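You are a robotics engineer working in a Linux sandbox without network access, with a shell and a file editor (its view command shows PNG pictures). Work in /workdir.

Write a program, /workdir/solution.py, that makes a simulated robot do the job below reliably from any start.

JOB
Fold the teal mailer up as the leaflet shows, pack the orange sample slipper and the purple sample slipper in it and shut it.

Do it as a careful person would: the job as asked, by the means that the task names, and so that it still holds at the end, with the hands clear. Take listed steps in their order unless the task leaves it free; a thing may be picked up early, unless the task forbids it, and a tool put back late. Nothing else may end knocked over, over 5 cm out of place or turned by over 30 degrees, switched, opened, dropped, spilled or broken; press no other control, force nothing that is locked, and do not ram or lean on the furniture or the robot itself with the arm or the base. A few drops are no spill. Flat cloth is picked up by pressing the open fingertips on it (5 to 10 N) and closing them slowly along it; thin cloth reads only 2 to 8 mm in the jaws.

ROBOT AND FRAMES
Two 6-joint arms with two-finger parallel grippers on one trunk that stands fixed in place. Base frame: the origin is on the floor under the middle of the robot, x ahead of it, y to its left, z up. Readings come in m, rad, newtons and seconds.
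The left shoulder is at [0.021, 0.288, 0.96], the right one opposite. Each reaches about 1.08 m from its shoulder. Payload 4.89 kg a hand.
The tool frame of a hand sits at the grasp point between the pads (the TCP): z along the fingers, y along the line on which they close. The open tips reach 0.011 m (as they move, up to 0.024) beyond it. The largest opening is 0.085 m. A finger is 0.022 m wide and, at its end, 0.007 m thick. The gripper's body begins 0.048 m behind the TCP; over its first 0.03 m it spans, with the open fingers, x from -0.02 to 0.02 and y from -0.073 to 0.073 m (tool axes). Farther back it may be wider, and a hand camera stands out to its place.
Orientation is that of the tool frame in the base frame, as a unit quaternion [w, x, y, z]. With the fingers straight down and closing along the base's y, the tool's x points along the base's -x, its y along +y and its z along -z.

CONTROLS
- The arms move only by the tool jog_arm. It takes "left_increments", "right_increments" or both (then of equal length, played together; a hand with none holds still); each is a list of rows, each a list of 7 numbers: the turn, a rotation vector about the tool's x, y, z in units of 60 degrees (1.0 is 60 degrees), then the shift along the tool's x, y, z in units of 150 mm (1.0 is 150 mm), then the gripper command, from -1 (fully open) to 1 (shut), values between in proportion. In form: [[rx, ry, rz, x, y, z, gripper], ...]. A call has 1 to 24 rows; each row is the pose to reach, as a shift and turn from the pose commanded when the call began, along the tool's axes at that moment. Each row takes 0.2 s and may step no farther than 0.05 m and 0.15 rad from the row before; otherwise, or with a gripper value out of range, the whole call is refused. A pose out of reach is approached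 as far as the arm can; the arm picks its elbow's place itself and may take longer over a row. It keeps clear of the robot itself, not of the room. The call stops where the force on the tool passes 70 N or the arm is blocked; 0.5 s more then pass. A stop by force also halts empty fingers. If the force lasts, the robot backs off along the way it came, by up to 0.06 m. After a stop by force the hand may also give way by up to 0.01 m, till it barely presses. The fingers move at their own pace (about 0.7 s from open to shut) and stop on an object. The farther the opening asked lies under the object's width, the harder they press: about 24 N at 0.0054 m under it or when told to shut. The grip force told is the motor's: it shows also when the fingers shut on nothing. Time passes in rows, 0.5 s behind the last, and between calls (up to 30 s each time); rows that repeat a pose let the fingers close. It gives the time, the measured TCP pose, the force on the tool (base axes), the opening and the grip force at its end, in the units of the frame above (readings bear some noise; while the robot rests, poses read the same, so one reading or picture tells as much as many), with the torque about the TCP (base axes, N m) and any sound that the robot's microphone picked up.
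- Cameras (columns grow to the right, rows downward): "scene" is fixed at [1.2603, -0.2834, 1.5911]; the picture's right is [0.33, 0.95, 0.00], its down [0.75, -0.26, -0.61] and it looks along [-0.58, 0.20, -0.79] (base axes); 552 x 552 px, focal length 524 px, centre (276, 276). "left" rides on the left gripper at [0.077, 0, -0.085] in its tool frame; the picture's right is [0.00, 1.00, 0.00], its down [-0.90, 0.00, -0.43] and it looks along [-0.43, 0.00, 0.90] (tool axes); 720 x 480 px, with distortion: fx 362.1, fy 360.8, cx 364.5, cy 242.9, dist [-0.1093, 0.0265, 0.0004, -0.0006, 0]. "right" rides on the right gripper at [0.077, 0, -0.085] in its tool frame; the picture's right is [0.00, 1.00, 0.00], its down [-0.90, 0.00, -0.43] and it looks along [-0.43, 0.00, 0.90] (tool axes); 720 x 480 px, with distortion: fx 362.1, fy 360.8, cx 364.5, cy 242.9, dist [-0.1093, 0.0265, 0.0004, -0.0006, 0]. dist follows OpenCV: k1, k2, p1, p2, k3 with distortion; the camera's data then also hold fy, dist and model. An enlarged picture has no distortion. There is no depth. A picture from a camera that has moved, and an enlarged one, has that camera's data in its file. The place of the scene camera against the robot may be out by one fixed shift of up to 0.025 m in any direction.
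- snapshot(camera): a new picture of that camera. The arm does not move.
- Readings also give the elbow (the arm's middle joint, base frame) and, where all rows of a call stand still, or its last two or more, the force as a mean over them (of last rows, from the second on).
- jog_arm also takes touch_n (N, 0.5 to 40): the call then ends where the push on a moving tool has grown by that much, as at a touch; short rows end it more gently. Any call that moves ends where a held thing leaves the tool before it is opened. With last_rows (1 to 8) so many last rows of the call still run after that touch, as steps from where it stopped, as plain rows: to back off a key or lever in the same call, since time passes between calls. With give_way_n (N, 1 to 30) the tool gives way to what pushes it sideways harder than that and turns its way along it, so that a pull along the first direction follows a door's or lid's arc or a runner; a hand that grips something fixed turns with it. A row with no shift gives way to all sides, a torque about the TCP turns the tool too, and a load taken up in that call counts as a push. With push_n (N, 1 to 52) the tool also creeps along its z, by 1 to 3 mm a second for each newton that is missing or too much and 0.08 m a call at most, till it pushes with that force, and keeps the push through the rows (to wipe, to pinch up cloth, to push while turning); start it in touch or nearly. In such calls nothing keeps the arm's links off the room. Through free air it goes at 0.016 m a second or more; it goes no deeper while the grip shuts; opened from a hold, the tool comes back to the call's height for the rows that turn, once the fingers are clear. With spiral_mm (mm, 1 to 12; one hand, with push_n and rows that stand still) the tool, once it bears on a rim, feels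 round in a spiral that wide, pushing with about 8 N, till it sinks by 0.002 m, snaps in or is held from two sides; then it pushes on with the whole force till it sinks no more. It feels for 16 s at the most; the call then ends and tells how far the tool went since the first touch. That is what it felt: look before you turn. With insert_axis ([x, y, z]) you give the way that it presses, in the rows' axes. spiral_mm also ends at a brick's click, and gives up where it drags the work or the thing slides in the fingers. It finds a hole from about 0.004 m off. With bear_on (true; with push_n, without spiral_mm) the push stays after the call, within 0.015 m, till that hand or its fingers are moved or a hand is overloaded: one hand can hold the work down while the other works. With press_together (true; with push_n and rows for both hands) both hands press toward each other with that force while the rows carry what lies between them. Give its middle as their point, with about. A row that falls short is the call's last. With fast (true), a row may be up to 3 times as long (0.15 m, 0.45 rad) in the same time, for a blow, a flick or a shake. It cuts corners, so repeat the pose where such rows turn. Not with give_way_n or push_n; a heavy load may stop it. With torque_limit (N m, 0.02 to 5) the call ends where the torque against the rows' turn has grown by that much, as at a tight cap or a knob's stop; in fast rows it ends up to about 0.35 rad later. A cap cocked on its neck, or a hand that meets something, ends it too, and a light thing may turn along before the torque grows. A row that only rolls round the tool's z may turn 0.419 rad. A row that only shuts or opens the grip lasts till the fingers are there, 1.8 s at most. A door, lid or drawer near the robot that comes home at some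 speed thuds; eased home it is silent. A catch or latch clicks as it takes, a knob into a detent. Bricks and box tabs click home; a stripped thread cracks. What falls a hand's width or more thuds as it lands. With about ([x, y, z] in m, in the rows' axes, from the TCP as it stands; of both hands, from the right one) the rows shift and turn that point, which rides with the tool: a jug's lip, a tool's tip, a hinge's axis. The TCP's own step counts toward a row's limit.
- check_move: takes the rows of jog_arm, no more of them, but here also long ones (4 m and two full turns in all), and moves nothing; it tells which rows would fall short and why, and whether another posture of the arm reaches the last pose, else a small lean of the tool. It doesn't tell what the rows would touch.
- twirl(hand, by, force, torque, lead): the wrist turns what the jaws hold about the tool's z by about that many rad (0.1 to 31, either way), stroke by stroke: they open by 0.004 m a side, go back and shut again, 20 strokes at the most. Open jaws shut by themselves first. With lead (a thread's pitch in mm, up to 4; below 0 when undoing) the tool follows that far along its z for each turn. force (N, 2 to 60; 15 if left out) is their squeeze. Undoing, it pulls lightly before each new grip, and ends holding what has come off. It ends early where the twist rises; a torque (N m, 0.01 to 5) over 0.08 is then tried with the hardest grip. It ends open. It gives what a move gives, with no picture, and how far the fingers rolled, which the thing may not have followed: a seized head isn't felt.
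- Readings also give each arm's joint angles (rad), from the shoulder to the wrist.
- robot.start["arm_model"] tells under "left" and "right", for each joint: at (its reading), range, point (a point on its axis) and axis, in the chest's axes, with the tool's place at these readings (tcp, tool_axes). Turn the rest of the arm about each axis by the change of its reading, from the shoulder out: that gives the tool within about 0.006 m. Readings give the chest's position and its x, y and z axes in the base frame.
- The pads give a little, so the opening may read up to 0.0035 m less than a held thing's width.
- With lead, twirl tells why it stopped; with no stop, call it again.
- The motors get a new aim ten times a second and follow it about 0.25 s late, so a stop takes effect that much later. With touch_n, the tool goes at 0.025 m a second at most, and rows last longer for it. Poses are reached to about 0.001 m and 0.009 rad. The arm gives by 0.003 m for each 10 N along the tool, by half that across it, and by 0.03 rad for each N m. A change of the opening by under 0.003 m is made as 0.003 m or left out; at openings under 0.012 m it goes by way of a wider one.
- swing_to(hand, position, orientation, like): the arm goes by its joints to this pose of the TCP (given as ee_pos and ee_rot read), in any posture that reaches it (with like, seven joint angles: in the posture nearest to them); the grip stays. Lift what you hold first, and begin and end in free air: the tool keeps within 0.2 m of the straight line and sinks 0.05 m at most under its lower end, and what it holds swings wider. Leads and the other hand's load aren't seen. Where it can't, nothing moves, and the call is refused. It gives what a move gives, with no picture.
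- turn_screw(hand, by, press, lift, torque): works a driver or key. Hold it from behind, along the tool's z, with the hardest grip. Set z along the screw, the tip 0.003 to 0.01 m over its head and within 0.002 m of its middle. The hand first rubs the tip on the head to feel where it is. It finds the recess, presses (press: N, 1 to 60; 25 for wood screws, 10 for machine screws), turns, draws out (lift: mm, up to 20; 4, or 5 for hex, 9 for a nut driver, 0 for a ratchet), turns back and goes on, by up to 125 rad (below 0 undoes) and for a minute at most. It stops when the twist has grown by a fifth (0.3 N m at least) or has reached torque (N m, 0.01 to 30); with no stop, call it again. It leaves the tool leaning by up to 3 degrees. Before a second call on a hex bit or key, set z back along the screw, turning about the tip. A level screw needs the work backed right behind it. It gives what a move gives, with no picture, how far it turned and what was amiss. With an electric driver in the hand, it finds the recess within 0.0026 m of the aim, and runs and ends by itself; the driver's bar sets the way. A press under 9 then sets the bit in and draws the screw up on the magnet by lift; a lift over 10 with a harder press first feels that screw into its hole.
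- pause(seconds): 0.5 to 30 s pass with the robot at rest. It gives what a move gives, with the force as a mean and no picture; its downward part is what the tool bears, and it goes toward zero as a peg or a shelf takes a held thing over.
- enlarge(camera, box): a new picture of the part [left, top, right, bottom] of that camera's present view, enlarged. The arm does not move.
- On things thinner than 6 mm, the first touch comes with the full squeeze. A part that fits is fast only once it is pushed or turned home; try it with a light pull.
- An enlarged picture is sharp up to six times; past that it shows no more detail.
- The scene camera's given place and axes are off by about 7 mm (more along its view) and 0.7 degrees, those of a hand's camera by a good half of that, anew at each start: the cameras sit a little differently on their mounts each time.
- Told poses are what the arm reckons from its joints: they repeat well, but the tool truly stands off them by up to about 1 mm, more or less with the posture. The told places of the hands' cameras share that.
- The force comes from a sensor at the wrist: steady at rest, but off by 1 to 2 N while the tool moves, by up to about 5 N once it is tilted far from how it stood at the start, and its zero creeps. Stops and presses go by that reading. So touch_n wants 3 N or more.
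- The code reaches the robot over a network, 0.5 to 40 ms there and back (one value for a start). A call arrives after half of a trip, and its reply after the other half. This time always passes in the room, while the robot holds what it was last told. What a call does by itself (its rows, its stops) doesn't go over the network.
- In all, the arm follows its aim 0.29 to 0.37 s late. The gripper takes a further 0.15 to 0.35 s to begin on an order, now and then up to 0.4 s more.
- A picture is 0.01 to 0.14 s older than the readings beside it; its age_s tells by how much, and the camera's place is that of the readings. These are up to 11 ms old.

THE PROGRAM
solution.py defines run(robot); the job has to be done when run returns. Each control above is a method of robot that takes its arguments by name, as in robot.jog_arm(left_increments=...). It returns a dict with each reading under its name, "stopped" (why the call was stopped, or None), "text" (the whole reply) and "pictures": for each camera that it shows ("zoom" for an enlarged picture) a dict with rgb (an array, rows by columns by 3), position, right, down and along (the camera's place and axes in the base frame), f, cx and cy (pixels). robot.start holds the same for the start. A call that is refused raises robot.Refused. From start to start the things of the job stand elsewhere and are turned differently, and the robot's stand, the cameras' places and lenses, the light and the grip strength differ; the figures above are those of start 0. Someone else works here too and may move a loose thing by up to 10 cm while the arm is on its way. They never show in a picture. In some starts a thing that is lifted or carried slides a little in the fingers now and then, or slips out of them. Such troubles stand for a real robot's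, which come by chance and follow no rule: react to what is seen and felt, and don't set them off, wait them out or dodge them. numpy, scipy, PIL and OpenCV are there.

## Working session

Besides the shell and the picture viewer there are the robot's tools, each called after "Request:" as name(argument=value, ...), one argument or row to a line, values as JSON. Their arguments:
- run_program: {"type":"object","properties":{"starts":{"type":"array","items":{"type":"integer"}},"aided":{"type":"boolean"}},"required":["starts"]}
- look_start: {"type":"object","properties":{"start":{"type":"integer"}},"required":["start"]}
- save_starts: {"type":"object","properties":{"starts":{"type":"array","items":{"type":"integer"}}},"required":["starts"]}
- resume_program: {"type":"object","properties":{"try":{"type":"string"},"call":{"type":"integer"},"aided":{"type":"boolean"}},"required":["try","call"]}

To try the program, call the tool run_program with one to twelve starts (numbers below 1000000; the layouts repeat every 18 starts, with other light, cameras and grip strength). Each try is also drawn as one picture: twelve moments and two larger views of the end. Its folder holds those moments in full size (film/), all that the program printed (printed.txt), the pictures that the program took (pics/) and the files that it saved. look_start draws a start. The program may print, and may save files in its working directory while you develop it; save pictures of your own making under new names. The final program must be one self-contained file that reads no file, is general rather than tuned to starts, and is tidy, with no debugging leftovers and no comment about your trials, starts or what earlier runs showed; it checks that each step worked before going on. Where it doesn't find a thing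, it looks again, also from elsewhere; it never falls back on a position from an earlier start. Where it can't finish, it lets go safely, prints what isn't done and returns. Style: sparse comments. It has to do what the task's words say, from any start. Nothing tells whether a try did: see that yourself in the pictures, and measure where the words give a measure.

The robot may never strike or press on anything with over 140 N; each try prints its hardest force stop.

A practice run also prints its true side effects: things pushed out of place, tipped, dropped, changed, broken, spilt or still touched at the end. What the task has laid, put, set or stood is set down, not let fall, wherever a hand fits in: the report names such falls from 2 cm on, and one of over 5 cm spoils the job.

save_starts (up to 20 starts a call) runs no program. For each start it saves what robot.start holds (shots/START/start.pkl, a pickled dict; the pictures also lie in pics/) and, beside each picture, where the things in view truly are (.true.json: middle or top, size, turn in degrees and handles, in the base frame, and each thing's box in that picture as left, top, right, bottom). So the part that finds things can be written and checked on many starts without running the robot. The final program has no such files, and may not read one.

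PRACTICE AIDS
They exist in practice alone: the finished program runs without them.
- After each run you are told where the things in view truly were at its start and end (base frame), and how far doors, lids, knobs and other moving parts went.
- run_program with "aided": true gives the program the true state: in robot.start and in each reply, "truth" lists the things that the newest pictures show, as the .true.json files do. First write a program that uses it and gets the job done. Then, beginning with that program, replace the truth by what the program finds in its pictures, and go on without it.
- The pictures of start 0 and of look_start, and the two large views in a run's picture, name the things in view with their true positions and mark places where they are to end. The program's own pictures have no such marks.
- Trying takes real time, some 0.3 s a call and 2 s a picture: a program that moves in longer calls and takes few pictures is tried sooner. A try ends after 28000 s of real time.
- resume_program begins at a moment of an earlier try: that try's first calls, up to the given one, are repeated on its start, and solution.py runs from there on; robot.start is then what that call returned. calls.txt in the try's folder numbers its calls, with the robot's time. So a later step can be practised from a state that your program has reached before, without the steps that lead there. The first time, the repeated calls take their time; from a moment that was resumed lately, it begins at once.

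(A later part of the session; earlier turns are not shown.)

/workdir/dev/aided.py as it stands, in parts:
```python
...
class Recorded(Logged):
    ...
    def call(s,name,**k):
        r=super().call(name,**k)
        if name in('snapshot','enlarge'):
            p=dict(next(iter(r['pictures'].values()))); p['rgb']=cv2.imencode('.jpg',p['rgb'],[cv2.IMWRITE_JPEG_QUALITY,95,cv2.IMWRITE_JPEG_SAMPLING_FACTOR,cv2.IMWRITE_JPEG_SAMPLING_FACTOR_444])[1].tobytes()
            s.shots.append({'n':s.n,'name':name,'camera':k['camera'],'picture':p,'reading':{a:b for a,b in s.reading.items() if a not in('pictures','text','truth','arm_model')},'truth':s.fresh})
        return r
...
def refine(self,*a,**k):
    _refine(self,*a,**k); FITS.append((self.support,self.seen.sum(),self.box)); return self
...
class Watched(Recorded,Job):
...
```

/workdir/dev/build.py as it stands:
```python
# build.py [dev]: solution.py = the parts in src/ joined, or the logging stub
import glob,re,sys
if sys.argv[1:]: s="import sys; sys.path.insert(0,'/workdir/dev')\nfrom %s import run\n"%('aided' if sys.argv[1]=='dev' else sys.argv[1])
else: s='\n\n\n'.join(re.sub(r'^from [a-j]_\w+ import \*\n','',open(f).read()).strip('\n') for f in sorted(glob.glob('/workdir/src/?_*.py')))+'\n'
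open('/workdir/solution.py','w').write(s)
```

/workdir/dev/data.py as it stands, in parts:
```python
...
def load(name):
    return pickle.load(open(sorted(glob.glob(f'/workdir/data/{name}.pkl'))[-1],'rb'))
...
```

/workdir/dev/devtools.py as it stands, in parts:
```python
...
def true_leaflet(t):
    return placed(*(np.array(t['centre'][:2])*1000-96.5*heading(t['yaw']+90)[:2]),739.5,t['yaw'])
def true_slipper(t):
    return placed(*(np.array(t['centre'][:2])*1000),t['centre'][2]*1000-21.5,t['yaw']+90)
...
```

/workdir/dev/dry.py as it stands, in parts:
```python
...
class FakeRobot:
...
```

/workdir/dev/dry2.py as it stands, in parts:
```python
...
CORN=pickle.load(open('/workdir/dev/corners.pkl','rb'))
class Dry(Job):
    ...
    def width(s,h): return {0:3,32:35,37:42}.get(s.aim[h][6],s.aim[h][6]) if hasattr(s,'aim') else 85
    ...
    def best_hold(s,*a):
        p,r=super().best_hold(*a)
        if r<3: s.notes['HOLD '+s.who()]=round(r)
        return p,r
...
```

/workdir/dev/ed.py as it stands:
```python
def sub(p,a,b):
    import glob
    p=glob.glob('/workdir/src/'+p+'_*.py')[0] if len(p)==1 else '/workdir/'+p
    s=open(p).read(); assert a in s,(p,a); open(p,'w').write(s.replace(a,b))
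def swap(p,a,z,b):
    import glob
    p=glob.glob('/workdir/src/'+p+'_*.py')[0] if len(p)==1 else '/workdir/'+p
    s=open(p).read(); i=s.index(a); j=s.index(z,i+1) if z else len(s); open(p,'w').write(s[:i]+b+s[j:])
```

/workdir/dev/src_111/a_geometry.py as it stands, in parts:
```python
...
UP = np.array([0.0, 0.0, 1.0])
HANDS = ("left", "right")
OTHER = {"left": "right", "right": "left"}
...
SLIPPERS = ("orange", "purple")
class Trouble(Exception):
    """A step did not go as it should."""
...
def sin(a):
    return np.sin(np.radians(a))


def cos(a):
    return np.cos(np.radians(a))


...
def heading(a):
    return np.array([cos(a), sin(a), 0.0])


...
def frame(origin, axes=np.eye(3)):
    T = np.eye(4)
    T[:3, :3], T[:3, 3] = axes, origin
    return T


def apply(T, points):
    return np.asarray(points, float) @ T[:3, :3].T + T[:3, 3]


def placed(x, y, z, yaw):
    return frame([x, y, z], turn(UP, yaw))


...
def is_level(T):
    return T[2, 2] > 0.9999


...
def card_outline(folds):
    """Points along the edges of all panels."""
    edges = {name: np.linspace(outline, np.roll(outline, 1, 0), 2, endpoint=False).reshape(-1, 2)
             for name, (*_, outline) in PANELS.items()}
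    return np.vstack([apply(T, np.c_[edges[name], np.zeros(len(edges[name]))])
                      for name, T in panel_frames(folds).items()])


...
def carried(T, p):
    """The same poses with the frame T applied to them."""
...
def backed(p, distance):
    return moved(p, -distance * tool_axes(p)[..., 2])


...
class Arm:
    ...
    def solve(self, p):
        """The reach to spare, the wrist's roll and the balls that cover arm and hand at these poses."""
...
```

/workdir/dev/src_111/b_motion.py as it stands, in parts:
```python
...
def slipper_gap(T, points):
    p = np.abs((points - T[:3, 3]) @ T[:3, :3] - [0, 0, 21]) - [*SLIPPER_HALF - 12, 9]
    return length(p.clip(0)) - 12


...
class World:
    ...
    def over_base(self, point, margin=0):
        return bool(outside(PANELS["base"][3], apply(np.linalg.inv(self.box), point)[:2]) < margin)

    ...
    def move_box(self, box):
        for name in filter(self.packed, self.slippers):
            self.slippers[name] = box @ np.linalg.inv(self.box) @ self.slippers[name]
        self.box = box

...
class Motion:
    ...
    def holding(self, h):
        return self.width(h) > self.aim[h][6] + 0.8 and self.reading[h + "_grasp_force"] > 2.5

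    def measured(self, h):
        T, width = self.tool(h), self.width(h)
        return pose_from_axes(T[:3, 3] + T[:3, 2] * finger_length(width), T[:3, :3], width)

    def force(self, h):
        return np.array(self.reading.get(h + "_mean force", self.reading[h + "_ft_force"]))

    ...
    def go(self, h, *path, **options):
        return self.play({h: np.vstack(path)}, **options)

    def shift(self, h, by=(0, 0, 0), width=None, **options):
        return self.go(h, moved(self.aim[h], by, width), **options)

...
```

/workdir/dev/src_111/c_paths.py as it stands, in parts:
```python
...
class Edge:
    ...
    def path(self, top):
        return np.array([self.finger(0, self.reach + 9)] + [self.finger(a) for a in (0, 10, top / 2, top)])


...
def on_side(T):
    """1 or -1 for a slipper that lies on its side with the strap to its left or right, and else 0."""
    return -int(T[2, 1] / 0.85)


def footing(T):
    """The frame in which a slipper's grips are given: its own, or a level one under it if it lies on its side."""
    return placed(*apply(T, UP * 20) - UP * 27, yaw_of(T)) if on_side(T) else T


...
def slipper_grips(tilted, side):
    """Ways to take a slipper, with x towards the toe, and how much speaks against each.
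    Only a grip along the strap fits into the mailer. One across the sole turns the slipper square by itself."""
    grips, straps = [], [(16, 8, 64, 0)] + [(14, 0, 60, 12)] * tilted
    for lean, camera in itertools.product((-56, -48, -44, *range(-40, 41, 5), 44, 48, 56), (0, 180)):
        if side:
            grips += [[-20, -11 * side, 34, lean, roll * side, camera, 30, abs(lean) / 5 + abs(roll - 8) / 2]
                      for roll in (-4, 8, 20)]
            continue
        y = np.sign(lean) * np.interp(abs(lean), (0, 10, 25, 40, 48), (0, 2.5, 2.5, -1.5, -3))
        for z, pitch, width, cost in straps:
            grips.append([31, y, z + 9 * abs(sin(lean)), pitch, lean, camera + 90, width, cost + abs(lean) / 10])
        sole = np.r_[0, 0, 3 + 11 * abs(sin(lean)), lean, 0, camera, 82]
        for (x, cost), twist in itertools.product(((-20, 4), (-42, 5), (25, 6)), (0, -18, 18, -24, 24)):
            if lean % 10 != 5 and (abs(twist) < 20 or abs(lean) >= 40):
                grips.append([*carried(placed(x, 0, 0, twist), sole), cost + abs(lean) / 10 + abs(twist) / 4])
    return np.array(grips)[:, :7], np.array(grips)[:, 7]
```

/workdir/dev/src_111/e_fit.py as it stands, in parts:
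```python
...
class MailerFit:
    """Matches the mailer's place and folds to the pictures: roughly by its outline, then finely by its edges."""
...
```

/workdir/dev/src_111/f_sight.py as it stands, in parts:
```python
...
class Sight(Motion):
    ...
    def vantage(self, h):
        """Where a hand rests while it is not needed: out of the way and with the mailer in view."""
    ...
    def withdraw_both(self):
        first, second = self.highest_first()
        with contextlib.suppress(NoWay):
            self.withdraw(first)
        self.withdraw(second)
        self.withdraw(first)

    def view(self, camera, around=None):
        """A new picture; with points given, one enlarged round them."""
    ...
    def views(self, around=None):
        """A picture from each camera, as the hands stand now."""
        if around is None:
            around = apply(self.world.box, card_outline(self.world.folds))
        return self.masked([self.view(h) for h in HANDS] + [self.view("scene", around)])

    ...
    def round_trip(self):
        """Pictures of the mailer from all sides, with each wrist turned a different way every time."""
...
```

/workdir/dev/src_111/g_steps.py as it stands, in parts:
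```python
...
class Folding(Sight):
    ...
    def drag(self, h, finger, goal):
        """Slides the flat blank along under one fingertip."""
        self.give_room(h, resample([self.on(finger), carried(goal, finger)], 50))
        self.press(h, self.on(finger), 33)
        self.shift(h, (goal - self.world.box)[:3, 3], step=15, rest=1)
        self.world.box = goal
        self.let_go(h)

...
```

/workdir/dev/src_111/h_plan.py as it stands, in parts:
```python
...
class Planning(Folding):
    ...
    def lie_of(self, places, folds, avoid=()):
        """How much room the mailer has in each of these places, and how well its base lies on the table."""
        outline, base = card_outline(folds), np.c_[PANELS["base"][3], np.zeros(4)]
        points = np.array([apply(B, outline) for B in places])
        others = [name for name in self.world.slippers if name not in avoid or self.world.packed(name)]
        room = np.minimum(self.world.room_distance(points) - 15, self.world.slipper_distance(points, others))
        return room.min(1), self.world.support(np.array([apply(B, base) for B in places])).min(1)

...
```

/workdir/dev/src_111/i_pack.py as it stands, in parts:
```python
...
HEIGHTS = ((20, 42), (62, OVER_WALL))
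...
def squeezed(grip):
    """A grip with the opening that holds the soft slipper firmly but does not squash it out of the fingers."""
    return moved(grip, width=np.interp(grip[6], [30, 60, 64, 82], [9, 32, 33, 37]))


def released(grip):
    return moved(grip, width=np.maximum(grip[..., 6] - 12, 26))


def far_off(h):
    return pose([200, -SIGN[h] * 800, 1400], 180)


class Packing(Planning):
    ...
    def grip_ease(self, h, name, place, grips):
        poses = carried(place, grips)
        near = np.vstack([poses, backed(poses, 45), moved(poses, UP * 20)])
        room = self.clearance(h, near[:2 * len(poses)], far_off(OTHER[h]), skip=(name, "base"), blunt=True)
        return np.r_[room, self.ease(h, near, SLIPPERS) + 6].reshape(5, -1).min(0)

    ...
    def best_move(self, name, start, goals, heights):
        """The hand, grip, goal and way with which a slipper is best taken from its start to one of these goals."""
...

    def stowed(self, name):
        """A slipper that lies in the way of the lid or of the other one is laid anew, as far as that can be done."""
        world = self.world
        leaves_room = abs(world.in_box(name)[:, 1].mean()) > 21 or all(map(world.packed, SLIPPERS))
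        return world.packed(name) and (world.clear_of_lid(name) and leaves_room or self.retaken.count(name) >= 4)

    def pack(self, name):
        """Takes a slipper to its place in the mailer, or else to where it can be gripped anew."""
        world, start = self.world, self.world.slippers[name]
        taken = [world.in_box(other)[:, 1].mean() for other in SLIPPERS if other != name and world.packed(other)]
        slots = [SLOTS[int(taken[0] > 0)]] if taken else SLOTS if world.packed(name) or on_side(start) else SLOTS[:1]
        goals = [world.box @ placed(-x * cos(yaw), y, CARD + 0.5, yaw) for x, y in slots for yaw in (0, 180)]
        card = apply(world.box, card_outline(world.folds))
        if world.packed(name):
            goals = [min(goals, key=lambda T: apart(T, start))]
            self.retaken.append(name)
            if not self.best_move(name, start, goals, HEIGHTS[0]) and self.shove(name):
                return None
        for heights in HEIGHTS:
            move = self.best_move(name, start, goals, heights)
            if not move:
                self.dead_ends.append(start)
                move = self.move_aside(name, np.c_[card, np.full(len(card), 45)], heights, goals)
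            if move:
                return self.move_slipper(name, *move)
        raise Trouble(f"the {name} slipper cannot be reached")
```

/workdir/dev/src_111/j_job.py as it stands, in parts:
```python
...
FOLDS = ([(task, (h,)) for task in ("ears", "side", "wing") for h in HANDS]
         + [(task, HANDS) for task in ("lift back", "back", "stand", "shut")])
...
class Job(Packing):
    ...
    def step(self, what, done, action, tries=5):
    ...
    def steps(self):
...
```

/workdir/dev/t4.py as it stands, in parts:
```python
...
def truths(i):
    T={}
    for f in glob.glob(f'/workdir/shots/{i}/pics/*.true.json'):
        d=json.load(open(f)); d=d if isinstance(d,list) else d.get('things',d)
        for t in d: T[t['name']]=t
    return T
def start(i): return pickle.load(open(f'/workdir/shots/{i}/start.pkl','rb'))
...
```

View /workdir/pics/t.png

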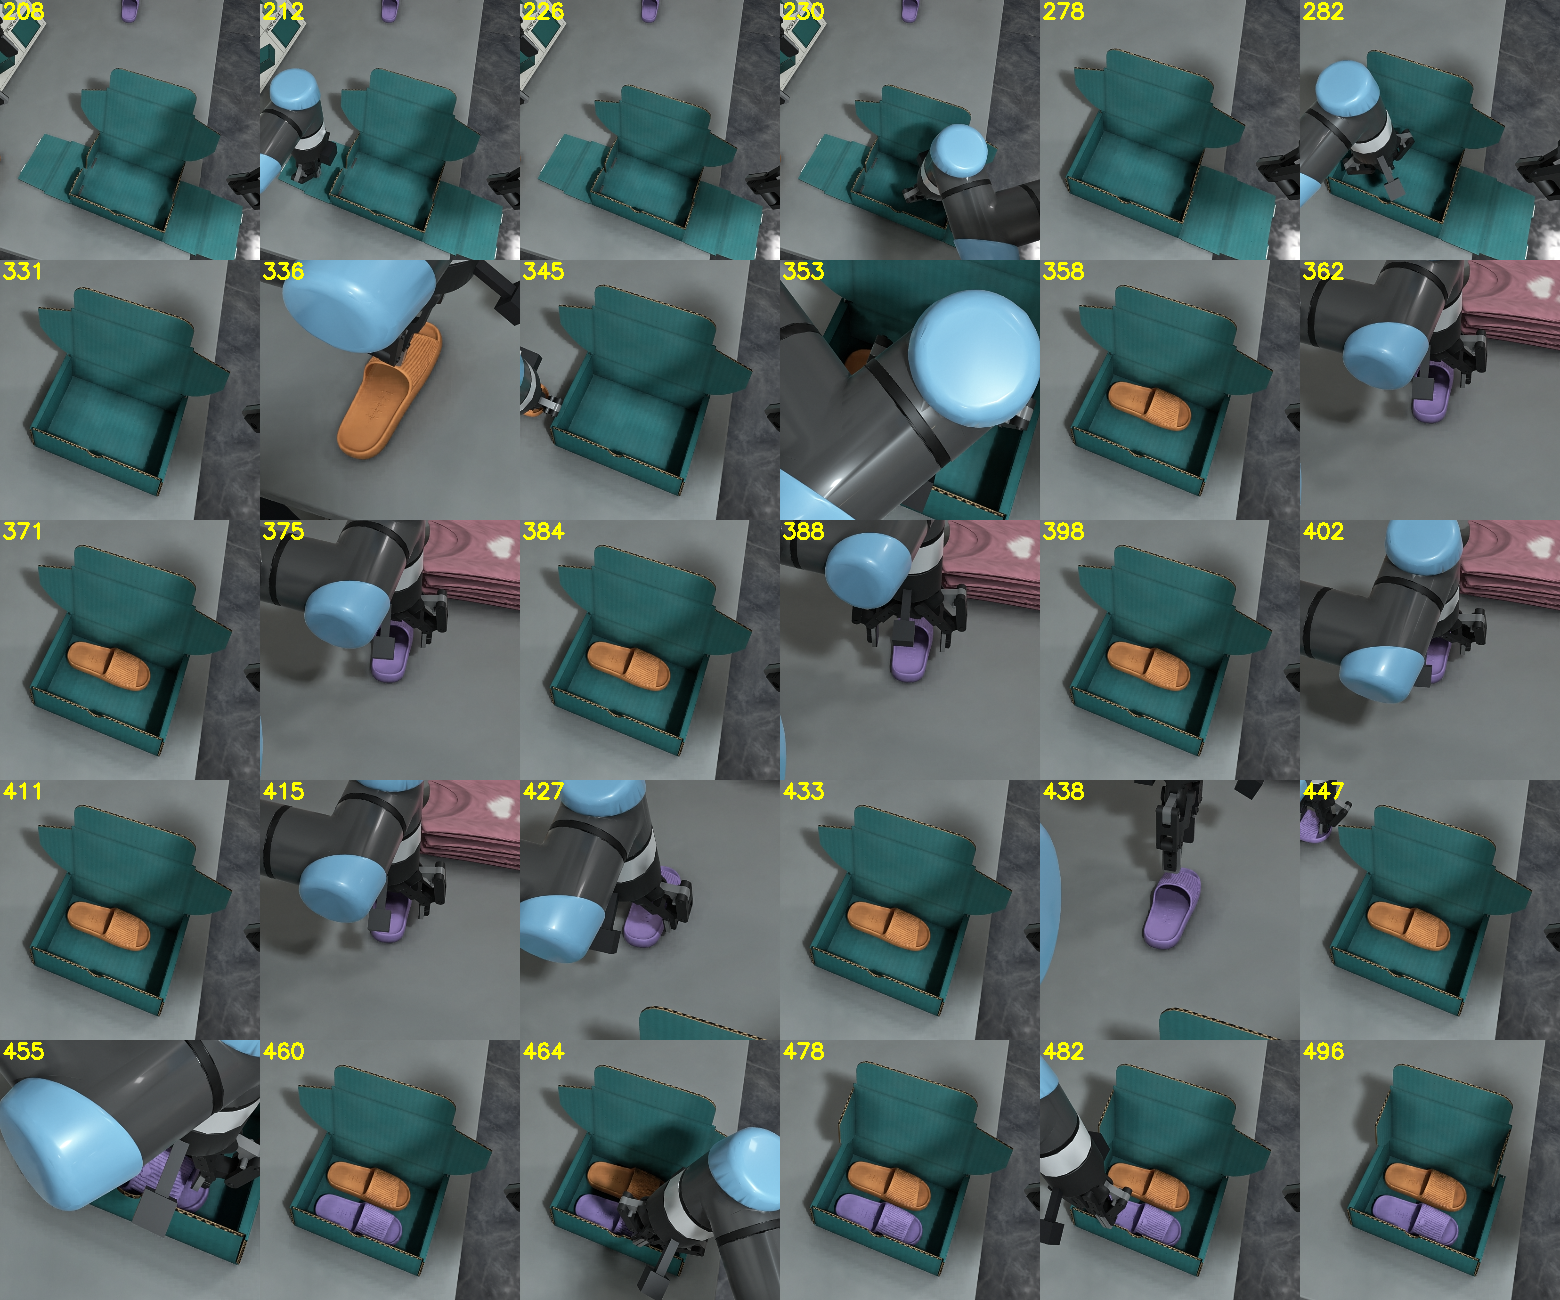

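```bash
cd /workdir/dev; sed -n '358,427p' ../runs/111_start285/calls.txt | grep -v snapshot | tr '\n' ';'; echo; cat > s_285.py <<'EOF'
from aided import *
def run(robot):
    b=Watched(robot); h='left'; name='purple'
    for c in ('left','scene'): b.call('snapshot',camera=c)
    t=lambda: b.seen[name+' sample slipper']; T=true_slipper(t()); T[2,3]=739.5
    def say(k): print(k,carried(np.linalg.inv(T),b.measured(h)).round(1),b.reading[h+'_grasp_force'],b.force(h),apply(np.linalg.inv(T),np.array(t()['centre'])*1000).round(1),t()['yaw'],t()['tilt'])
    say('at'); b.call('snapshot',camera='left')
    for w in (70,60,54,48,42,37):
        b.shift(h,width=w,rest=2,loose=True); say(w)
    b.call('snapshot',camera='left')
EOF
python3 build.py s_285
```

```text
358 609.7 s enlarge;359 616.4 s jog_arm;362 616.4 s enlarge;363 618.1 s jog_arm;364 619.2 s jog_arm;365 620.9 s jog_arm;366 622.3 s jog_arm;367 623.5 s jog_arm;368 628.2 s jog_arm;371 628.3 s enlarge;372 635.0 s jog_arm;375 635.0 s enlarge;376 636.8 s jog_arm;377 637.9 s jog_arm;378 639.5 s jog_arm;379 640.9 s jog_arm;380 642.2 s jog_arm;381 646.8 s jog_arm;384 646.9 s enlarge;385 653.5 s jog_arm;388 653.6 s enlarge;389 655.2 s jog_arm;390 656.4 s jog_arm;391 658.7 s jog_arm;392 660.1 s jog_arm;393 661.5 s jog_arm;394 662.8 s jog_arm;395 667.4 s jog_arm;398 667.5 s enlarge;399 673.4 s jog_arm;402 673.5 s enlarge;403 675.2 s jog_arm;404 676.4 s jog_arm;405 678.0 s jog_arm;406 679.4 s jog_arm;407 680.6 s jog_arm;408 685.3 s jog_arm;411 685.4 s enlarge;412 692.0 s jog_arm;415 692.1 s enlarge;416 693.8 s jog_arm;417 694.9 s jog_arm;418 697.3 s jog_arm;419 698.3 s jog_arm;420 701.5 s jog_arm;421 703.0 s jog_arm;422 704.4 s jog_arm;423 705.6 s jog_arm;424 706.7 s jog_arm;427 706.7 s enlarge;
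```

Request:
resume_program(
  try="111_start285",
  call=364,
  aided=true,
)

```text
start 285: the program ran to its end; ended at 628 s after 11 calls; force stops 0; side effects: gift sample purple is still touched; picture: runs/112_start285/film.png
truly, at the start (base frame, m): teal mailer middle [0.729, 0.195, 0.741], turned 35.0 degrees; orange sample slipper middle [0.405, 0.159, 0.761], turned 123.0 degrees; teal mailer inside top [0.727, 0.198, 0.743], turned 35.0 degrees; purple sample slipper middle [1.037, 0.318, 0.761], turned -74.0 degrees; teal mailer tuck flap middle [0.561, 0.435, 0.741], turned to -0.0 degrees (shut 90.0, open 0.0); teal mailer left lid wing middle [0.521, 0.293, 0.741], turned to 0.0 degrees (shut 90.0, open 0.0); teal mailer lid middle [0.615, 0.357, 0.741], turned to -0.0 degrees (shut 90.0, open 0.0); teal mailer left inner wall middle [0.562, 0.077, 0.741], turned to 0.0 degrees (shut 90.0, open 0.0); mailer leaflet middle [0.652, 0.613, 0.873], turned 4.0 degrees; teal mailer left wall top middle [0.591, 0.098, 0.741], turned to 0.0 degrees (shut 90.0, open 0.0); teal mailer left front ear middle [0.681, 0.041, 0.741], turned to -0.0 degrees (shut 90.0, open 0.0); teal mailer left outer wall middle [0.62, 0.118, 0.741], turned to 0.0 degrees (shut 90.0, open 0.0); teal mailer left back ear middle [0.568, 0.202, 0.741], turned to 0.0 degrees (shut 90.0, open 0.0); teal mailer back wall middle [0.672, 0.277, 0.741], turned to -0.0 degrees (shut 90.0, open 0.0); teal mailer right lid wing middle [0.708, 0.424, 0.741], turned to 0.0 degrees (shut 90.0, open 0.0); teal mailer right back ear middle [0.777, 0.349, 0.741], turned to 0.0 degrees (shut 90.0, open 0.0)
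truly, at the end (base frame, m): teal mailer middle [0.457, 0.109, 0.741], turned -90.0 degrees; orange sample slipper middle [0.49, 0.124, 0.764], turned -178.0 degrees; teal mailer inside top [0.461, 0.109, 0.743], turned -90.0 degrees; purple sample slipper middle [1.038, 0.32, 0.761], turned -75.0 degrees; folded pink t-shirt middle [1.261, 0.247, 0.791], turned 7.0 degrees; folded pink t-shirt middle [1.26, 0.243, 0.771], turned 8.0 degrees; teal mailer tuck flap middle [0.526, 0.109, 0.967], turned to 1.1 degrees (shut 90.0, open 0.0); folded pink t-shirt middle [1.266, 0.242, 0.75], turned 5.0 degrees; teal mailer right lid wing middle [0.526, -0.005, 0.874], turned to 1.2 degrees (shut 90.0, open 0.0); teal mailer right wall top middle [0.458, 0.011, 0.806], turned to 90.7 degrees (shut 90.0, open 0.0); teal mailer lid middle [0.526, 0.109, 0.872], turned to 0.5 degrees (shut 90.0, open 0.0); teal mailer right outer wall middle [0.458, 0.008, 0.774], turned to 89.6 degrees (shut 90.0, open 0.0); teal mailer right inner wall middle [0.458, 0.015, 0.774], turned to 88.6 degrees (shut 90.0, open 0.0); teal mailer front wall middle [0.39, 0.108, 0.774], turned to 90.7 degrees (shut 90.0, open 0.0); teal mailer left lid wing middle [0.525, 0.223, 0.874], turned to 0.1 degrees (shut 90.0, open 0.0); teal mailer back wall middle [0.525, 0.109, 0.774], turned to 89.3 degrees (shut 90.0, open 0.0)
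truly, parts that move: teal mailer tuck flap turns from 90 (shut) to 0 (open) degrees: -0 at the start, -0 to 1.4 on the way, 1.1 at the end; teal mailer left lid wing turns from 90 (shut) to 0 (open) degrees: 0 at the start, 0 to 0.1 on the way, 0.1 at the end; teal mailer lid turns from 90 (shut) to 0 (open) degrees: -0 at the start, -9.4 to 11.5 on the way, 0.5 at the end; teal mailer left inner wall turns from 90 (shut) to 0 (open) degrees: 0 at the start, 0 to 110.7 on the way, 87.8 at the end; teal mailer left wall top turns from 90 (shut) to 0 (open) degrees: 0 at the start, 0 to 99.1 on the way, 91.6 at the end; teal mailer left front ear turns from 90 (shut) to 0 (open) degrees: -0 at the start, -78.9 to 167.8 on the way, 89.6 at the end; teal mailer left outer wall turns from 90 (shut) to 0 (open) degrees: 0 at the start, -0.1 to 90.4 on the way, 89.6 at the end; teal mailer left back ear turns from 90 (shut) to 0 (open) degrees: 0 at the start, -66 to 167 on the way, 89.6 at the end
at [ -22.8    0.6    7.2  -19.9    0.3 -180.4   82.3] 0.1 [ 0.4 -0.2  0.1] [ 0.  -0.  21.5] -74.0 0
70 [ -22.7    0.2    7.4  -19.9    0.3 -180.4   70.3] 0.1 [ 0.1 -0.  -0.6] [ 0.  -0.  21.5] -74.0 0
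60 [ -22.9    0.2    6.9  -19.9    0.3 -180.4   60.5] 0.0 [ 0.2  0.1 -1.3] [ 0.  -0.  21.5] -74.0 0
54 [ -23.3    1.1    7.5  -19.9    0.3 -180.4   54.5] 0.0 [ 0.5  0.5 -1.1] [ 0.  -0.  21.5] -74.0 0
48 [ -22.9    1.     7.4  -19.9    0.3 -180.4   46.8] 1.9 [ 0.7  0.1 -0.9] [ 1.2  0.7 21.5] -75.0 0
42 [ -22.8    0.9    7.9  -19.9    0.3 -180.4   41.3] 5.0 [0.6 0.  0. ] [ 1.5  1.6 21.5] -75.0 0
37 [ -22.8    1.     8.   -20.     0.3 -180.2   39.1] 7.4 [ 0.9 -0.1 -1. ] [ 1.5  1.6 21.5] -75.0 0
```

```bash
cd /workdir/dev; cat > s_285.py <<'EOF'
from aided import *
def run(robot):
    b=Watched(robot); h='left'; name='purple'
    b.call('snapshot',camera='left')
    t=lambda: b.seen[name+' sample slipper']
    def now(): T=true_slipper(t()); T[2,3]=739.5; return T
    def say(k): print(' ',k,carried(np.linalg.inv(T),b.measured(h)).round(1)[[0,1,2,6]],b.reading[h+'_grasp_force'],apply(np.linalg.inv(T),np.array(t()['centre'])*1000).round(1),t()['tilt'],end='')
    first=True
    for x,lean,tw,w in ((-22,-20,0,37),(-20,-20,0,37),(-20,-30,0,37),(-42,-20,0,37),(25,-20,0,37),(25,-10,0,37),(-20,-20,0,34),(-42,-20,0,34),(25,-20,0,43),(-20,-20,0,31)):
        T=now(); g=carried(T,np.r_[x,0,3+11*abs(sin(lean)),lean,0,180,82])
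        if b.arms[h].solve(g)[0][0]<0: print('far',x,lean); continue
        try:
            if not first: b.go(h,backed(g,45),backed(g,12),step=15); b.go(h,g,step=6,touch_n=12)
            first=False; print(x,lean,w,end=':')
            b.shift(h,width=w,rest=4,loose=True); say('shut')
            b.shift(h,UP*12,step=12,rest=8); say('up'); b.shift(h,-UP*11,step=5)
        except Trouble as e: print(' LOST',str(e)[20:70],end='')
        b.shift(h,width=70,rest=3,loose=True); b.go(h,backed(b.aim[h],45),loose=True); print()
EOF
python3 build.py s_285; grep -n "holding" ../src/*.py
```

```text
../src/b_motion.py:109:    def holding(self, h):
../src/b_motion.py:154:                if "left the tool" not in why or not (loose or any(map(self.holding, rows))):
../src/g_steps.py:35:        """The pose for holding the card down that leaves most room, also to the other hand on its path."""
../src/h_plan.py:16:    """For each fold: poses of the working hand, taken to be the right one, and a pose of the holding hand."""
../src/i_pack.py:129:        if not self.holding(h):
../src/i_pack.py:189:            if self.holding(h):
```

Request:
resume_program(
  try="111_start285",
  call=364,
  aided=true,
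)

```text
start 285: the program ran to its end; ended at 688 s after 46 calls; force stops 0; side effects: none; picture: runs/113_start285/film.png
truly, at the start (base frame, m): teal mailer middle [0.729, 0.195, 0.741], turned 35.0 degrees; orange sample slipper middle [0.405, 0.159, 0.761], turned 123.0 degrees; teal mailer inside top [0.727, 0.198, 0.743], turned 35.0 degrees; purple sample slipper middle [1.037, 0.318, 0.761], turned -74.0 degrees; teal mailer tuck flap middle [0.561, 0.435, 0.741], turned to -0.0 degrees (shut 90.0, open 0.0); teal mailer left lid wing middle [0.521, 0.293, 0.741], turned to 0.0 degrees (shut 90.0, open 0.0); teal mailer lid middle [0.615, 0.357, 0.741], turned to -0.0 degrees (shut 90.0, open 0.0); teal mailer left inner wall middle [0.562, 0.077, 0.741], turned to 0.0 degrees (shut 90.0, open 0.0); mailer leaflet middle [0.652, 0.613, 0.873], turned 4.0 degrees; teal mailer left wall top middle [0.591, 0.098, 0.741], turned to 0.0 degrees (shut 90.0, open 0.0); teal mailer left front ear middle [0.681, 0.041, 0.741], turned to -0.0 degrees (shut 90.0, open 0.0); teal mailer left outer wall middle [0.62, 0.118, 0.741], turned to 0.0 degrees (shut 90.0, open 0.0); teal mailer left back ear middle [0.568, 0.202, 0.741], turned to 0.0 degrees (shut 90.0, open 0.0); teal mailer back wall middle [0.672, 0.277, 0.741], turned to -0.0 degrees (shut 90.0, open 0.0); teal mailer right lid wing middle [0.708, 0.424, 0.741], turned to 0.0 degrees (shut 90.0, open 0.0); teal mailer right back ear middle [0.777, 0.349, 0.741], turned to 0.0 degrees (shut 90.0, open 0.0)
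truly, at the end (base frame, m): teal mailer middle [0.457, 0.109, 0.741], turned -90.0 degrees; orange sample slipper middle [0.49, 0.124, 0.764], turned -178.0 degrees; teal mailer inside top [0.461, 0.109, 0.743], turned -90.0 degrees; purple sample slipper middle [1.045, 0.323, 0.761], turned -76.0 degrees; teal mailer tuck flap middle [0.526, 0.109, 0.967], turned to 1.1 degrees (shut 90.0, open 0.0); folded pink t-shirt middle [1.261, 0.247, 0.791], turned 7.0 degrees; folded pink t-shirt middle [1.26, 0.243, 0.771], turned 8.0 degrees; folded pink t-shirt middle [1.266, 0.242, 0.75], turned 5.0 degrees; teal mailer right lid wing middle [0.526, -0.005, 0.874], turned to 1.2 degrees (shut 90.0, open 0.0); teal mailer right wall top middle [0.458, 0.011, 0.806], turned to 90.7 degrees (shut 90.0, open 0.0); teal mailer lid middle [0.526, 0.109, 0.872], turned to 0.5 degrees (shut 90.0, open 0.0); teal mailer right outer wall middle [0.458, 0.008, 0.774], turned to 89.6 degrees (shut 90.0, open 0.0); teal mailer right inner wall middle [0.458, 0.015, 0.774], turned to 88.6 degrees (shut 90.0, open 0.0); teal mailer front wall middle [0.39, 0.108, 0.774], turned to 90.7 degrees (shut 90.0, open 0.0); teal mailer left lid wing middle [0.525, 0.223, 0.874], turned to 0.1 degrees (shut 90.0, open 0.0); teal mailer back wall middle [0.525, 0.109, 0.774], turned to 89.3 degrees (shut 90.0, open 0.0)
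truly, parts that move: teal mailer tuck flap turns from 90 (shut) to 0 (open) degrees: -0 at the start, -0 to 1.1 on the way, 1.1 at the end; teal mailer left lid wing turns from 90 (shut) to 0 (open) degrees: 0 at the start, 0 to 0.1 on the way, 0.1 at the end; teal mailer lid turns from 90 (shut) to 0 (open) degrees: -0 at the start, -0 to 0.5 on the way, 0.5 at the end; teal mailer left inner wall turns from 90 (shut) to 0 (open) degrees: 0 at the start, 0 to 0 on the way, 0 at the end; teal mailer left wall top turns from 90 (shut) to 0 (open) degrees: 0 at the start, 0 to 0 on the way, 0 at the end; teal mailer left front ear turns from 90 (shut) to 0 (open) degrees: -0 at the start, -0 to -0 on the way, -0 at the end; teal mailer left outer wall turns from 90 (shut) to 0 (open) degrees: 0 at the start, 0 to 0 on the way, 0 at the end; teal mailer left back ear turns from 90 (shut) to 0 (open) degrees: 0 at the start, 0 to 0 on the way, 0 at the end
-22 -20 37:  shut [-23.3   0.6   8.3  34.8] 21.7 [ 1.2  0.7 21.5] 0  up [-23.5   0.6  19.9  38.9] 6.5 [ 1.2  0.7 28.5] 3
-20 -20 37:  shut [-20.6  -0.2   8.   36.7] 27.2 [-0.   0.  21.5] 0 LOST stopped in row 4 (left hand): the held thing left 
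-20 -30 37:  shut [-20.1   0.3   9.6  34.3] 20.6 [ 1.2  0.7 21.5] 0  up [-20.4   0.4  20.9  39.1] 6.4 [ 1.2  0.7 32.5] 1
-42 -20 37:  shut [-43.1  -0.2   6.9  39.6] 0.9 [ 0.   0.  21.5] 0 LOST stopped in row 9 (left hand): the held thing left 
far 25 -20
far 25 -10
-20 -20 34:  shut [-20.4   0.1   8.1  37.2] 12.0 [ 1.2  0.7 21.5] 0  up [-20.    0.2  18.9  37.2] 11.7 [ 1.2  0.7 32.5] 0
-42 -20 34:  shut [-41.8   0.    8.4  36.5] 8.6 [ 1.2  0.7 21.5] 0  up [-42.6   0.3  19.2  36.5] 8.4 [ 1.2  0.7 31.5] 0
far 25 -20
-20 -20 31:  shut [-20.5   0.3   8.6  35.5] 16.4 [ 1.2  0.7 21.5] 0  up [-19.9   0.4  19.3  35.5] 16.9 [ 1.2  0.7 31.5] 0
```

```bash
cd /workdir/dev; grep -n "def slide_off\|def make_gap" ../src/*.py; cat > /tmp/e3.py <<'EOF'
import sys; sys.path.insert(0,'/workdir/dev')
from ed import *
sub('b','''self.width(h) > self.aim[h][6] + 0.8 and''','''self.width(h) > 0.8 and''')
sub('i','''[30, 60, 64, 82], [9, 32, 33, 37]''','''[30, 60, 64, 80, 82], [9, 32, 33, 32, 37]''')
sub('c','''        sole = np.r_[0, 0, 3 + 11 * abs(sin(lean)), lean, 0, camera, 82]
        for (x, cost), twist in itertools.product(((-20, 4), (-42, 5), (25, 6)), (0, -18, 18, -24, 24)):
            if lean % 10 != 5 and (abs(twist) < 20 or abs(lean) >= 40):
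''','''        for (x, width, cost), twist in itertools.product(soles, (0, -18, 18, -24, 24)):
            if lean % 10 != 5 and (abs(twist) < 20 or abs(lean) >= 40):
                sole = np.r_[0, 0, 3 + 11 * abs(sin(lean)), lean, 0, camera, width]
''')
sub('c','''[(14, 0, 60, 12)] * tilted
''','''[(14, 0, 60, 12)] * tilted
    soles = (-20, 80, 4), (-42, 80, 5), (25, 82, 6)
''')
sub('i','''    def stowed(self, name):''','''    def slide_off(self):
        """Slides the mailer away from a slipper that lies too near it to be gripped."""
        places = [frame(heading(a) * 55) @ self.world.box for a in range(0, 360, 15)]
        room, support = self.lie_of(places, self.world.folds, SLIPPERS)
        holds = {h: self.best_hold(h, [(0, -28), (0, 28)], [far_off(OTHER[h])] * 2, [{}]) for h in HANDS}
        h = max(HANDS, key=lambda h: holds[h][1])
        if holds[h][1] < -3:
            raise Trouble("no room to take hold of the mailer")
        self.drag(h, holds[h][0], places[np.argmax(np.minimum(room, support * 3))])

    def stowed(self, name):''')
sub('i','''        raise Trouble(f"the {name} slipper cannot be reached")''','''        if slipper_gap(start, card).min() < 40 and not world.over_base(start[:3, 3]):
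            return self.slide_off()
        raise Trouble(f"the {name} slipper cannot be reached")''')
EOF
python3 /tmp/e3.py; grep -n "def resample" -A10 ../src/a_geometry.py; grep -n "def card_outline" -A10 ../src/a_geometry.py; cat s_side.py | head -30; grep -n "def true_slipper" -A4 *.py
cat > t36.py <<'EOF'
from dry2 import *
class D2(Dry):
    def look(s): s.withdraw_both()
    def come_free(s): s.moves.append('TROUBLE')
    def drag(s,h,f,goal): s.moves.append(f'drag{h[0]}{(np.linalg.inv(s.world.box)@goal)[:2,3].round()}'); super().drag(h,f,goal)
def make():
    S=pickle.load(open('/workdir/data/096_start236/start.pkl','rb')); D=load('096_start236/19')
    R=FakeRobot(0); R.Refused=KeyError; b=D2(R); b.i=0; b.calls=b.t=b.pics=0; b.notes={}; b.moves=[]; W=b.world
    W.folds.update(D['after']['folds']); W.box=placed(469,-90,739.5,-100); W.corner=CORN[0].copy(); W.corner[2,3]=739.5; W.leaflet=true_leaflet(truths(0)['mailer leaflet'])
    W.slippers={'orange':W.box@placed(-15,33,3.5,0)}; b.aim={h:b.vantage(h) for h in HANDS}; return b
def side(x,y,yaw,s):
    return placed(x,y,27,yaw)@frame([0,0,0],Rotation.from_euler('x',s*98,degrees=True).as_matrix())@frame(-UP*20) if s else placed(x,y,0,yaw)
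for c in [(-33,-101,190,-1),(0,-97,0,0),(0,-93,0,-1),(130,-20,90,0),(-127,-20,90,1),(-127,-20,90,-1),(-20,-139,90,0),(-20,-139,-90,0)][int(sys.argv[1])::2]:
    b=make(); W=b.world; W.slippers['purple']=W.box@side(*c); t=time.time()
    print(c,b.step('p',lambda:all(map(b.stowed,SLIPPERS)),b.pack_next,4),*b.moves,b.notes,round(time.time()-t),flush=True)
EOF
export OMP_NUM_THREADS=1 OPENBLAS_NUM_THREADS=1; (timeout 150 python3 t36.py 0 & timeout 150 python3 t36.py 1; wait)
```

```text
229:def resample(path, step=8.0, degrees=4.0):
230-    path = np.asarray(path, float)
231-    out = [path[:1]]
232-    for a, b in zip(path[:-1], path[1:]):
233-        n = int(np.ceil(max(length(b[:3] - a[:3]) / step, length(b[3:6] - a[3:6]) / degrees, 1)))
234-        out.append(a + (b - a) * (np.arange(1, n + 1) / n)[:, None])
235-    return np.concatenate(out)
236-
237-
238-def hand_spheres(width):
239-    """Balls that cover a hand, in its tool frame: x, y, z, radius."""
166:def card_outline(folds):
167-    """Points along the edges of all panels."""
168-    edges = {name: np.linspace(outline, np.roll(outline, 1, 0), 2, endpoint=False).reshape(-1, 2)
169-             for name, (*_, outline) in PANELS.items()}
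170-    return np.vstack([apply(T, np.c_[edges[name], np.zeros(len(edges[name]))])
171-                      for name, T in panel_frames(folds).items()])
172-
173-
174-# A hand's pose is six numbers and the opening: the fingertips' middle, the lean of the hand's
175-# body from upright along x and y, and the bearing of its camera side.
176-def pose(tip, camera, lean=0, towards=0, width=0):
from resume import *
class X(Watched):
    def go(self,h,*path,**k):
        if k.get('step')==7 and k.get('rest'):
            p=np.vstack(path)
            for q in np.vstack([p[:1],np.linspace(p[1],p[2],7)]): super().go(h,q,**k)
        else: return super().go(h,*path,**k)
def run(robot):
    b=resumed(robot,X,76,181,32)
    b.attempt('folding the left side',lambda:b.fold_side('left'))
devtools.py:25:def true_slipper(t):
devtools.py-26-    return placed(*(np.array(t['centre'][:2])*1000),t['centre'][2]*1000-21.5,t['yaw']+90)
devtools.py-27-class Logged:
devtools.py-28-    n=0; fresh={}; seen=None
devtools.py-29-    def note(s,r):
Traceback (most recent call last):
  File "/workdir/dev/t36.py", line 14, in <module>
    b=make(); W=b.world; W.slippers['purple']=W.box@side(*c); t=time.time()
  File "/workdir/dev/t36.py", line 7, in make
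    S=pickle.load(open('/workdir/data/096_start236/start.pkl','rb')); D=load('096_start236/19')
                                                                        ^^^^
NameError: name 'load' is not defined. Did you mean: 'float'?
Traceback (most recent call last):
  File "/workdir/dev/t36.py", line 14, in <module>
    b=make(); W=b.world; W.slippers['purple']=W.box@side(*c); t=time.time()
  File "/workdir/dev/t36.py", line 7, in make
    S=pickle.load(open('/workdir/data/096_start236/start.pkl','rb')); D=load('096_start236/19')
                                                                        ^^^^
NameError: name 'load' is not defined. Did you mean: 'float'?
```

```bash
cd /workdir/dev; sed -i "s|D=load('096_start236/19')|D=pickle.load(open('/workdir/data/096_start236/19.pkl','rb'))|" t36.py; export OMP_NUM_THREADS=1 OPENBLAS_NUM_THREADS=1; (timeout 120 python3 t36.py 0 & timeout 120 python3 t36.py 1; wait); grep -n "def refine" -A32 ../src/e_fit.py
```

```text
(0, -97, 0, 0) True pl(31,8)>443,-73^20 {} 0
(130, -20, 90, 0) True pr(31,17)>443,-73^85 {} 60
122:    def refine(self, reaches=(14, 8, 5, 3, 3), slack=6.0, level=1e-3, cameras=()):
123-        """Least squares for the place, the folds and, if given, the cameras' seats."""
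124-        creases = [(np.r_[PANELS[name][1], CARD / 2], heading(PANELS[name][2] - 90)) for name in self.NAMES[1:]]
125-        expected = np.array([self.folds[name] for name in self.NAMES[1:]])
126-        spread = np.r_[100, 100, level, 0.5, np.where(np.isin(self.NAMES[1:], self.loose()), np.radians(slack), 1e-5),
127-                       *(c.spread for c in cameras)]
128-        for reach in reaches:
129-            frames, found = self.frames(), []
130-            pivots = np.array([apply(T, point) for T, (point, _) in zip(frames[1:], creases)])
131-            axes = np.array([T[:3, :3] @ axis for T, (_, axis) in zip(frames[1:], creases)])
132-            for view in self.views:
133-                panel, points, across, offset, strength = self.measure(view, frames, reach)
134-                folding = (np.cross(points[:, None] - pivots, across[:, None]) * axes).sum(2)
135-                R, mount = view.mount[:3, :3], view.mount[:3, 3]
136-                seat = -np.c_[across @ R, np.cross(points - mount, across) @ R]
137-                found.append(np.c_[panel, strength, offset, across, np.cross(points - self.box[:3, 3], across)[:, 2],
138-                                   folding * self.CARRIES[1:, panel].T, *(seat * (c is view.camera) for c in cameras)])
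139-            found = np.vstack(found)
140-            (panel, strength, offset), J = found.T[:3], found[:, 3:]
141-            folds = np.array([self.folds[name] for name in self.NAMES[1:]])
142-            strayed = np.r_[0, 0, 0, 0, np.radians(folds - expected), *(c.seat for c in cameras)]
143-            x, prior = np.zeros(len(spread)), spread ** -2
144-            for _ in range(6):
145-                weight = (strength > 0.35) / (1 + ((offset - J @ x) / (0.3 * reach)) ** 2) ** 2 / max(reach / 3, 1) ** 2
146-                x = np.linalg.solve((J.T * weight) @ J + np.diag(prior), J.T @ (weight * offset) - strayed * prior)
147-            self.box = placed(*self.box[:3, 3] + x[:3], yaw_of(self.box) + np.degrees(x[3]))
148-            self.folds.update(zip(self.NAMES[1:], folds + np.degrees(x[4:4 + len(creases)])))
149-            for camera, change in zip(cameras, x[4 + len(creases):].reshape(-1, 6)):
150-                camera.seat = camera.seat + change
151-        self.seen = np.bincount(panel.astype(int), minlength=len(PANELS))
152-        self.matched = np.bincount(panel.astype(int), (strength > 0.35) & (np.abs(offset - J @ x) < 2), len(PANELS))
153-        return self
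154-
```

```bash
cd /workdir/dev; cat > /tmp/e4.py <<'EOF'
import sys; sys.path.insert(0,'/workdir/dev')
from ed import *
sub('i','''        if slipper_gap(start, card).min() < 40 and not world.over_base(start[:3, 3]):
            return self.slide_off()
''','')
sub('i','''            move = self.best_move(name, start, goals, heights)
            if not move:
''','''            move = self.best_move(name, start, goals, heights)
            if not move and slipper_gap(start, card).min() < 35 and not world.over_base(start[:3, 3]):
                return self.slide_off()
            if not move:
''')
EOF
python3 /tmp/e4.py; sed -i 's/^for c in/import faulthandler; faulthandler.dump_traceback_later(25,exit=True)\nfor c in/' t36.py;  export OMP_NUM_THREADS=1 OPENBLAS_NUM_THREADS=1; (timeout 30 python3 t36.py 0 & timeout 30 python3 t36.py 1; wait) 2>&1 | grep -v numpy | cut -c1-150
```

```text
(0, -97, 0, 0) True pl(31,8)>443,-73^20 {} 0
Timeout (0:00:25)!
Thread 0x00007f3219ed1780 (most recent call first):
  File "/workdir/src/a_geometry.py", line 162 in card_distance
  File "/workdir/src/b_motion.py", line 76 in things_distance
  File "/workdir/src/b_motion.py", line 179 in clearance
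  File "/workdir/src/i_pack.py", line 36 in grip_ease
  File "/workdir/src/i_pack.py", line 97 in best_move
  File "/workdir/src/i_pack.py", line 199 in move_aside
  File "/workdir/src/i_pack.py", line 245 in pack
  File "/workdir/src/j_job.py", line 111 in pack_next
  File "/workdir/src/j_job.py", line 24 in attempt
  File "/workdir/src/j_job.py", line 35 in step
  File "/workdir/dev/t36.py", line 16 in <module>
Timeout (0:00:25)!
Thread 0x00007f4b86d01780 (most recent call first):
  <invalid frame>
```

```bash
cd /workdir/dev; sed -n '1,/^def side/p' t36.py > t37.py; cat >> t37.py <<'EOF'
    return placed(x,y,27,yaw)@frame([0,0,0],Rotation.from_euler('x',s*98,degrees=True).as_matrix())@frame(-UP*20) if s else placed(x,y,0,yaw)
for c in [(-33,-101,190,-1),(0,-93,0,-1),(130,-20,90,0),(-127,-20,90,1),(-20,-139,90,0),(-20,-139,-90,0)][int(sys.argv[1])::2]:
    b=make(); W=b.world; T=W.slippers['purple']=W.box@side(*c)
    for k in range(2):
        t=time.time(); G=slipper_grips(not is_level(T),on_side(T))[0]; goals=[W.box@placed(-12*cos(a),-29,3.5,a) for a in (0,180)]
        m=b.best_move('purple',T,goals,HEIGHTS[0])
        print(c,k,on_side(T),W.box[:2,3].round(),'gap',slipper_gap(T,apply(W.box,card_outline(W.folds))).min().round(),[b.grip_ease(h,'purple',footing(T),G).max().round() for h in HANDS],[b.grip_ease(h,'purple',g,released(G)).max().round() for h in HANDS for g in goals],m and m[:2],round(time.time()-t),flush=True)
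        if m: break
        b.slide_off(); b.withdraw_both()
EOF
export OMP_NUM_THREADS=1 OPENBLAS_NUM_THREADS=1; (timeout 40 python3 t37.py 0 & timeout 40 python3 t37.py 1; wait) 2>&1 | sed 's/np.float64//g' | cut -c1-220
```

```text
(-33, -101, 190, -1) 0 1 [469. -90.] gap 7.0 [(-2.0), (-2.0)] [(2.0), (6.0), (2.0), (6.0)] None 0
(0, -93, 0, -1) 0 1 [469. -90.] gap 6.0 [(7.0), (7.0)] [(2.0), (6.0), (2.0), (6.0)] ('left', array([-20., -11.,  34.,   0.,   8.,   0.,  30.])) 0
(-33, -101, 190, -1) 1 1 [524. -90.] gap 60.0 [(31.0), (31.0)] [(-7.0), (-8.0), (-7.0), (-8.0)] None 0
(-127, -20, 90, 1) 0 -1 [469. -90.] gap 2.0 [(9.0), (9.0)] [(6.0), (2.0), (6.0), (2.0)] ('left', array([-20.,  11.,  34.,   0.,  -8.,   0.,  30.])) 1
(-20, -139, -90, 0) 0 0 [469. -90.] gap 5.0 [(25.0), (24.0)] [(7.0), (6.0), (7.0), (6.0)] ('left', array([ 31.,   0.,  16.,   8.,   0., 270.,  64.])) 1
(130, -20, 90, 0) 0 0 [469. -90.] gap 1.0 [(-3.0), (22.0)] [(7.0), (6.0), (7.0), (6.0)] None 2
(130, -20, 90, 0) 1 0 [483. -37.] gap 56.0 [(22.0), (26.0)] [(7.0), (6.0), (7.0), (6.0)] ('right', array([ 31.,   0.,  16.,   8.,   0., 270.,  64.])) 1
(-20, -139, 90, 0) 0 0 [469. -90.] gap 5.0 [(19.0), (19.0)] [(7.0), (6.0), (7.0), (6.0)] None 1
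(-20, -139, 90, 0) 1 0 [ 517. -118.] gap 57.0 [(20.0), (20.0)] [(-7.0), (-6.0), (-6.0), (-7.0)] None 1
Traceback (most recent call last):
  File "/workdir/dev/t37.py", line 20, in <module>
    b.slide_off(); b.withdraw_both()
    ~~~~~~~~~~~^^
  File "/workdir/src/i_pack.py", line 218, in slide_off
    raise Trouble("no room to take hold of the mailer")
a_geometry.Trouble: no room to take hold of the mailer
```

```bash
cd /workdir/dev; python3 - <<'EOF'
import sys; sys.path.insert(0,'/workdir/dev')
from ed import *
sub('g','        self.world.box = goal\n','        self.world.move_box(goal)\n')
EOF
export OMP_NUM_THREADS=1 OPENBLAS_NUM_THREADS=1; (timeout 30 python3 t36.py 0 & timeout 30 python3 t36.py 1; wait) 2>&1 | grep -v numpy | cut -c1-170
cat > s_270.py <<'EOF'
from aided import *
class X(Watched):
    def slide_off(s): B=s.world.box; super().slide_off(); print('slid',B[:2,3],s.world.box[:2,3])
def run(robot):
    b=X(robot); W=b.world
    W.folds.update(pickle.load(open('/workdir/data/096_start236/19.pkl','rb'))['after']['folds']); W.box=placed(469,-90,739.5,-100)
    W.corner=pickle.load(open('/workdir/dev/corners.pkl','rb'))[0]; W.corner[2,3]=739.5; W.leaflet=true_leaflet({'centre':[.7,.367],'yaw':-6})
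    b.scene=b.view('scene'); b.todo=[e for e in FOLDS if e[0] in('wing','shut')]
    fit=MailerFit(b.views()+b.round_trip(),W.box,W.folds).refine((20,12,8,5,3,3),2,1e-3,b.cameras.values())
    W.box=fit.box; b.last_seen=fit.box,fit.folds; print(fit.support,W.box[:2,3])
    try:
        b.look(); print({n:(np.linalg.inv(W.box)@T)[:3,3].round() for n,T in W.slippers.items()},on_side(W.slippers['purple']))
        print(b.step('packing',lambda:all(map(b.stowed,SLIPPERS)),b.pack_next,5) and all(b.step(*s) for s in list(b.steps())[-5:]))
    except Exception: traceback.print_exc(limit=-3)
EOF
python3 build.py s_270
```

```text
(0, -97, 0, 0) True pl(31,8)>443,-73^20 {} 0
(-33, -101, 190, -1) True dragl[-10.  54.] pl(-20,8)>493,-97^20 {'drag<drag l slipper': -17} 1
(0, -93, 0, -1) True pl(-20,8)>443,-73^20 {} 0
(-127, -20, 90, 1) True pl(-20,8)>443,-73^20 {} 0
(-20, -139, 90, 0) True dragl[19. 52.] pl(31,8)>490,-101^20 {'drag<drag l slipper': -17} 1
(130, -20, 90, 0) True dragl[-55.   5.] pr(31,8)>457,-20^20 {} 3
(-127, -20, 90, -1) True dragl[ 35. -42.] pl(-20,8)>391,-124^20 {} 0
(-20, -139, -90, 0) True pl(31,8)>443,-73^20 {} 1
```

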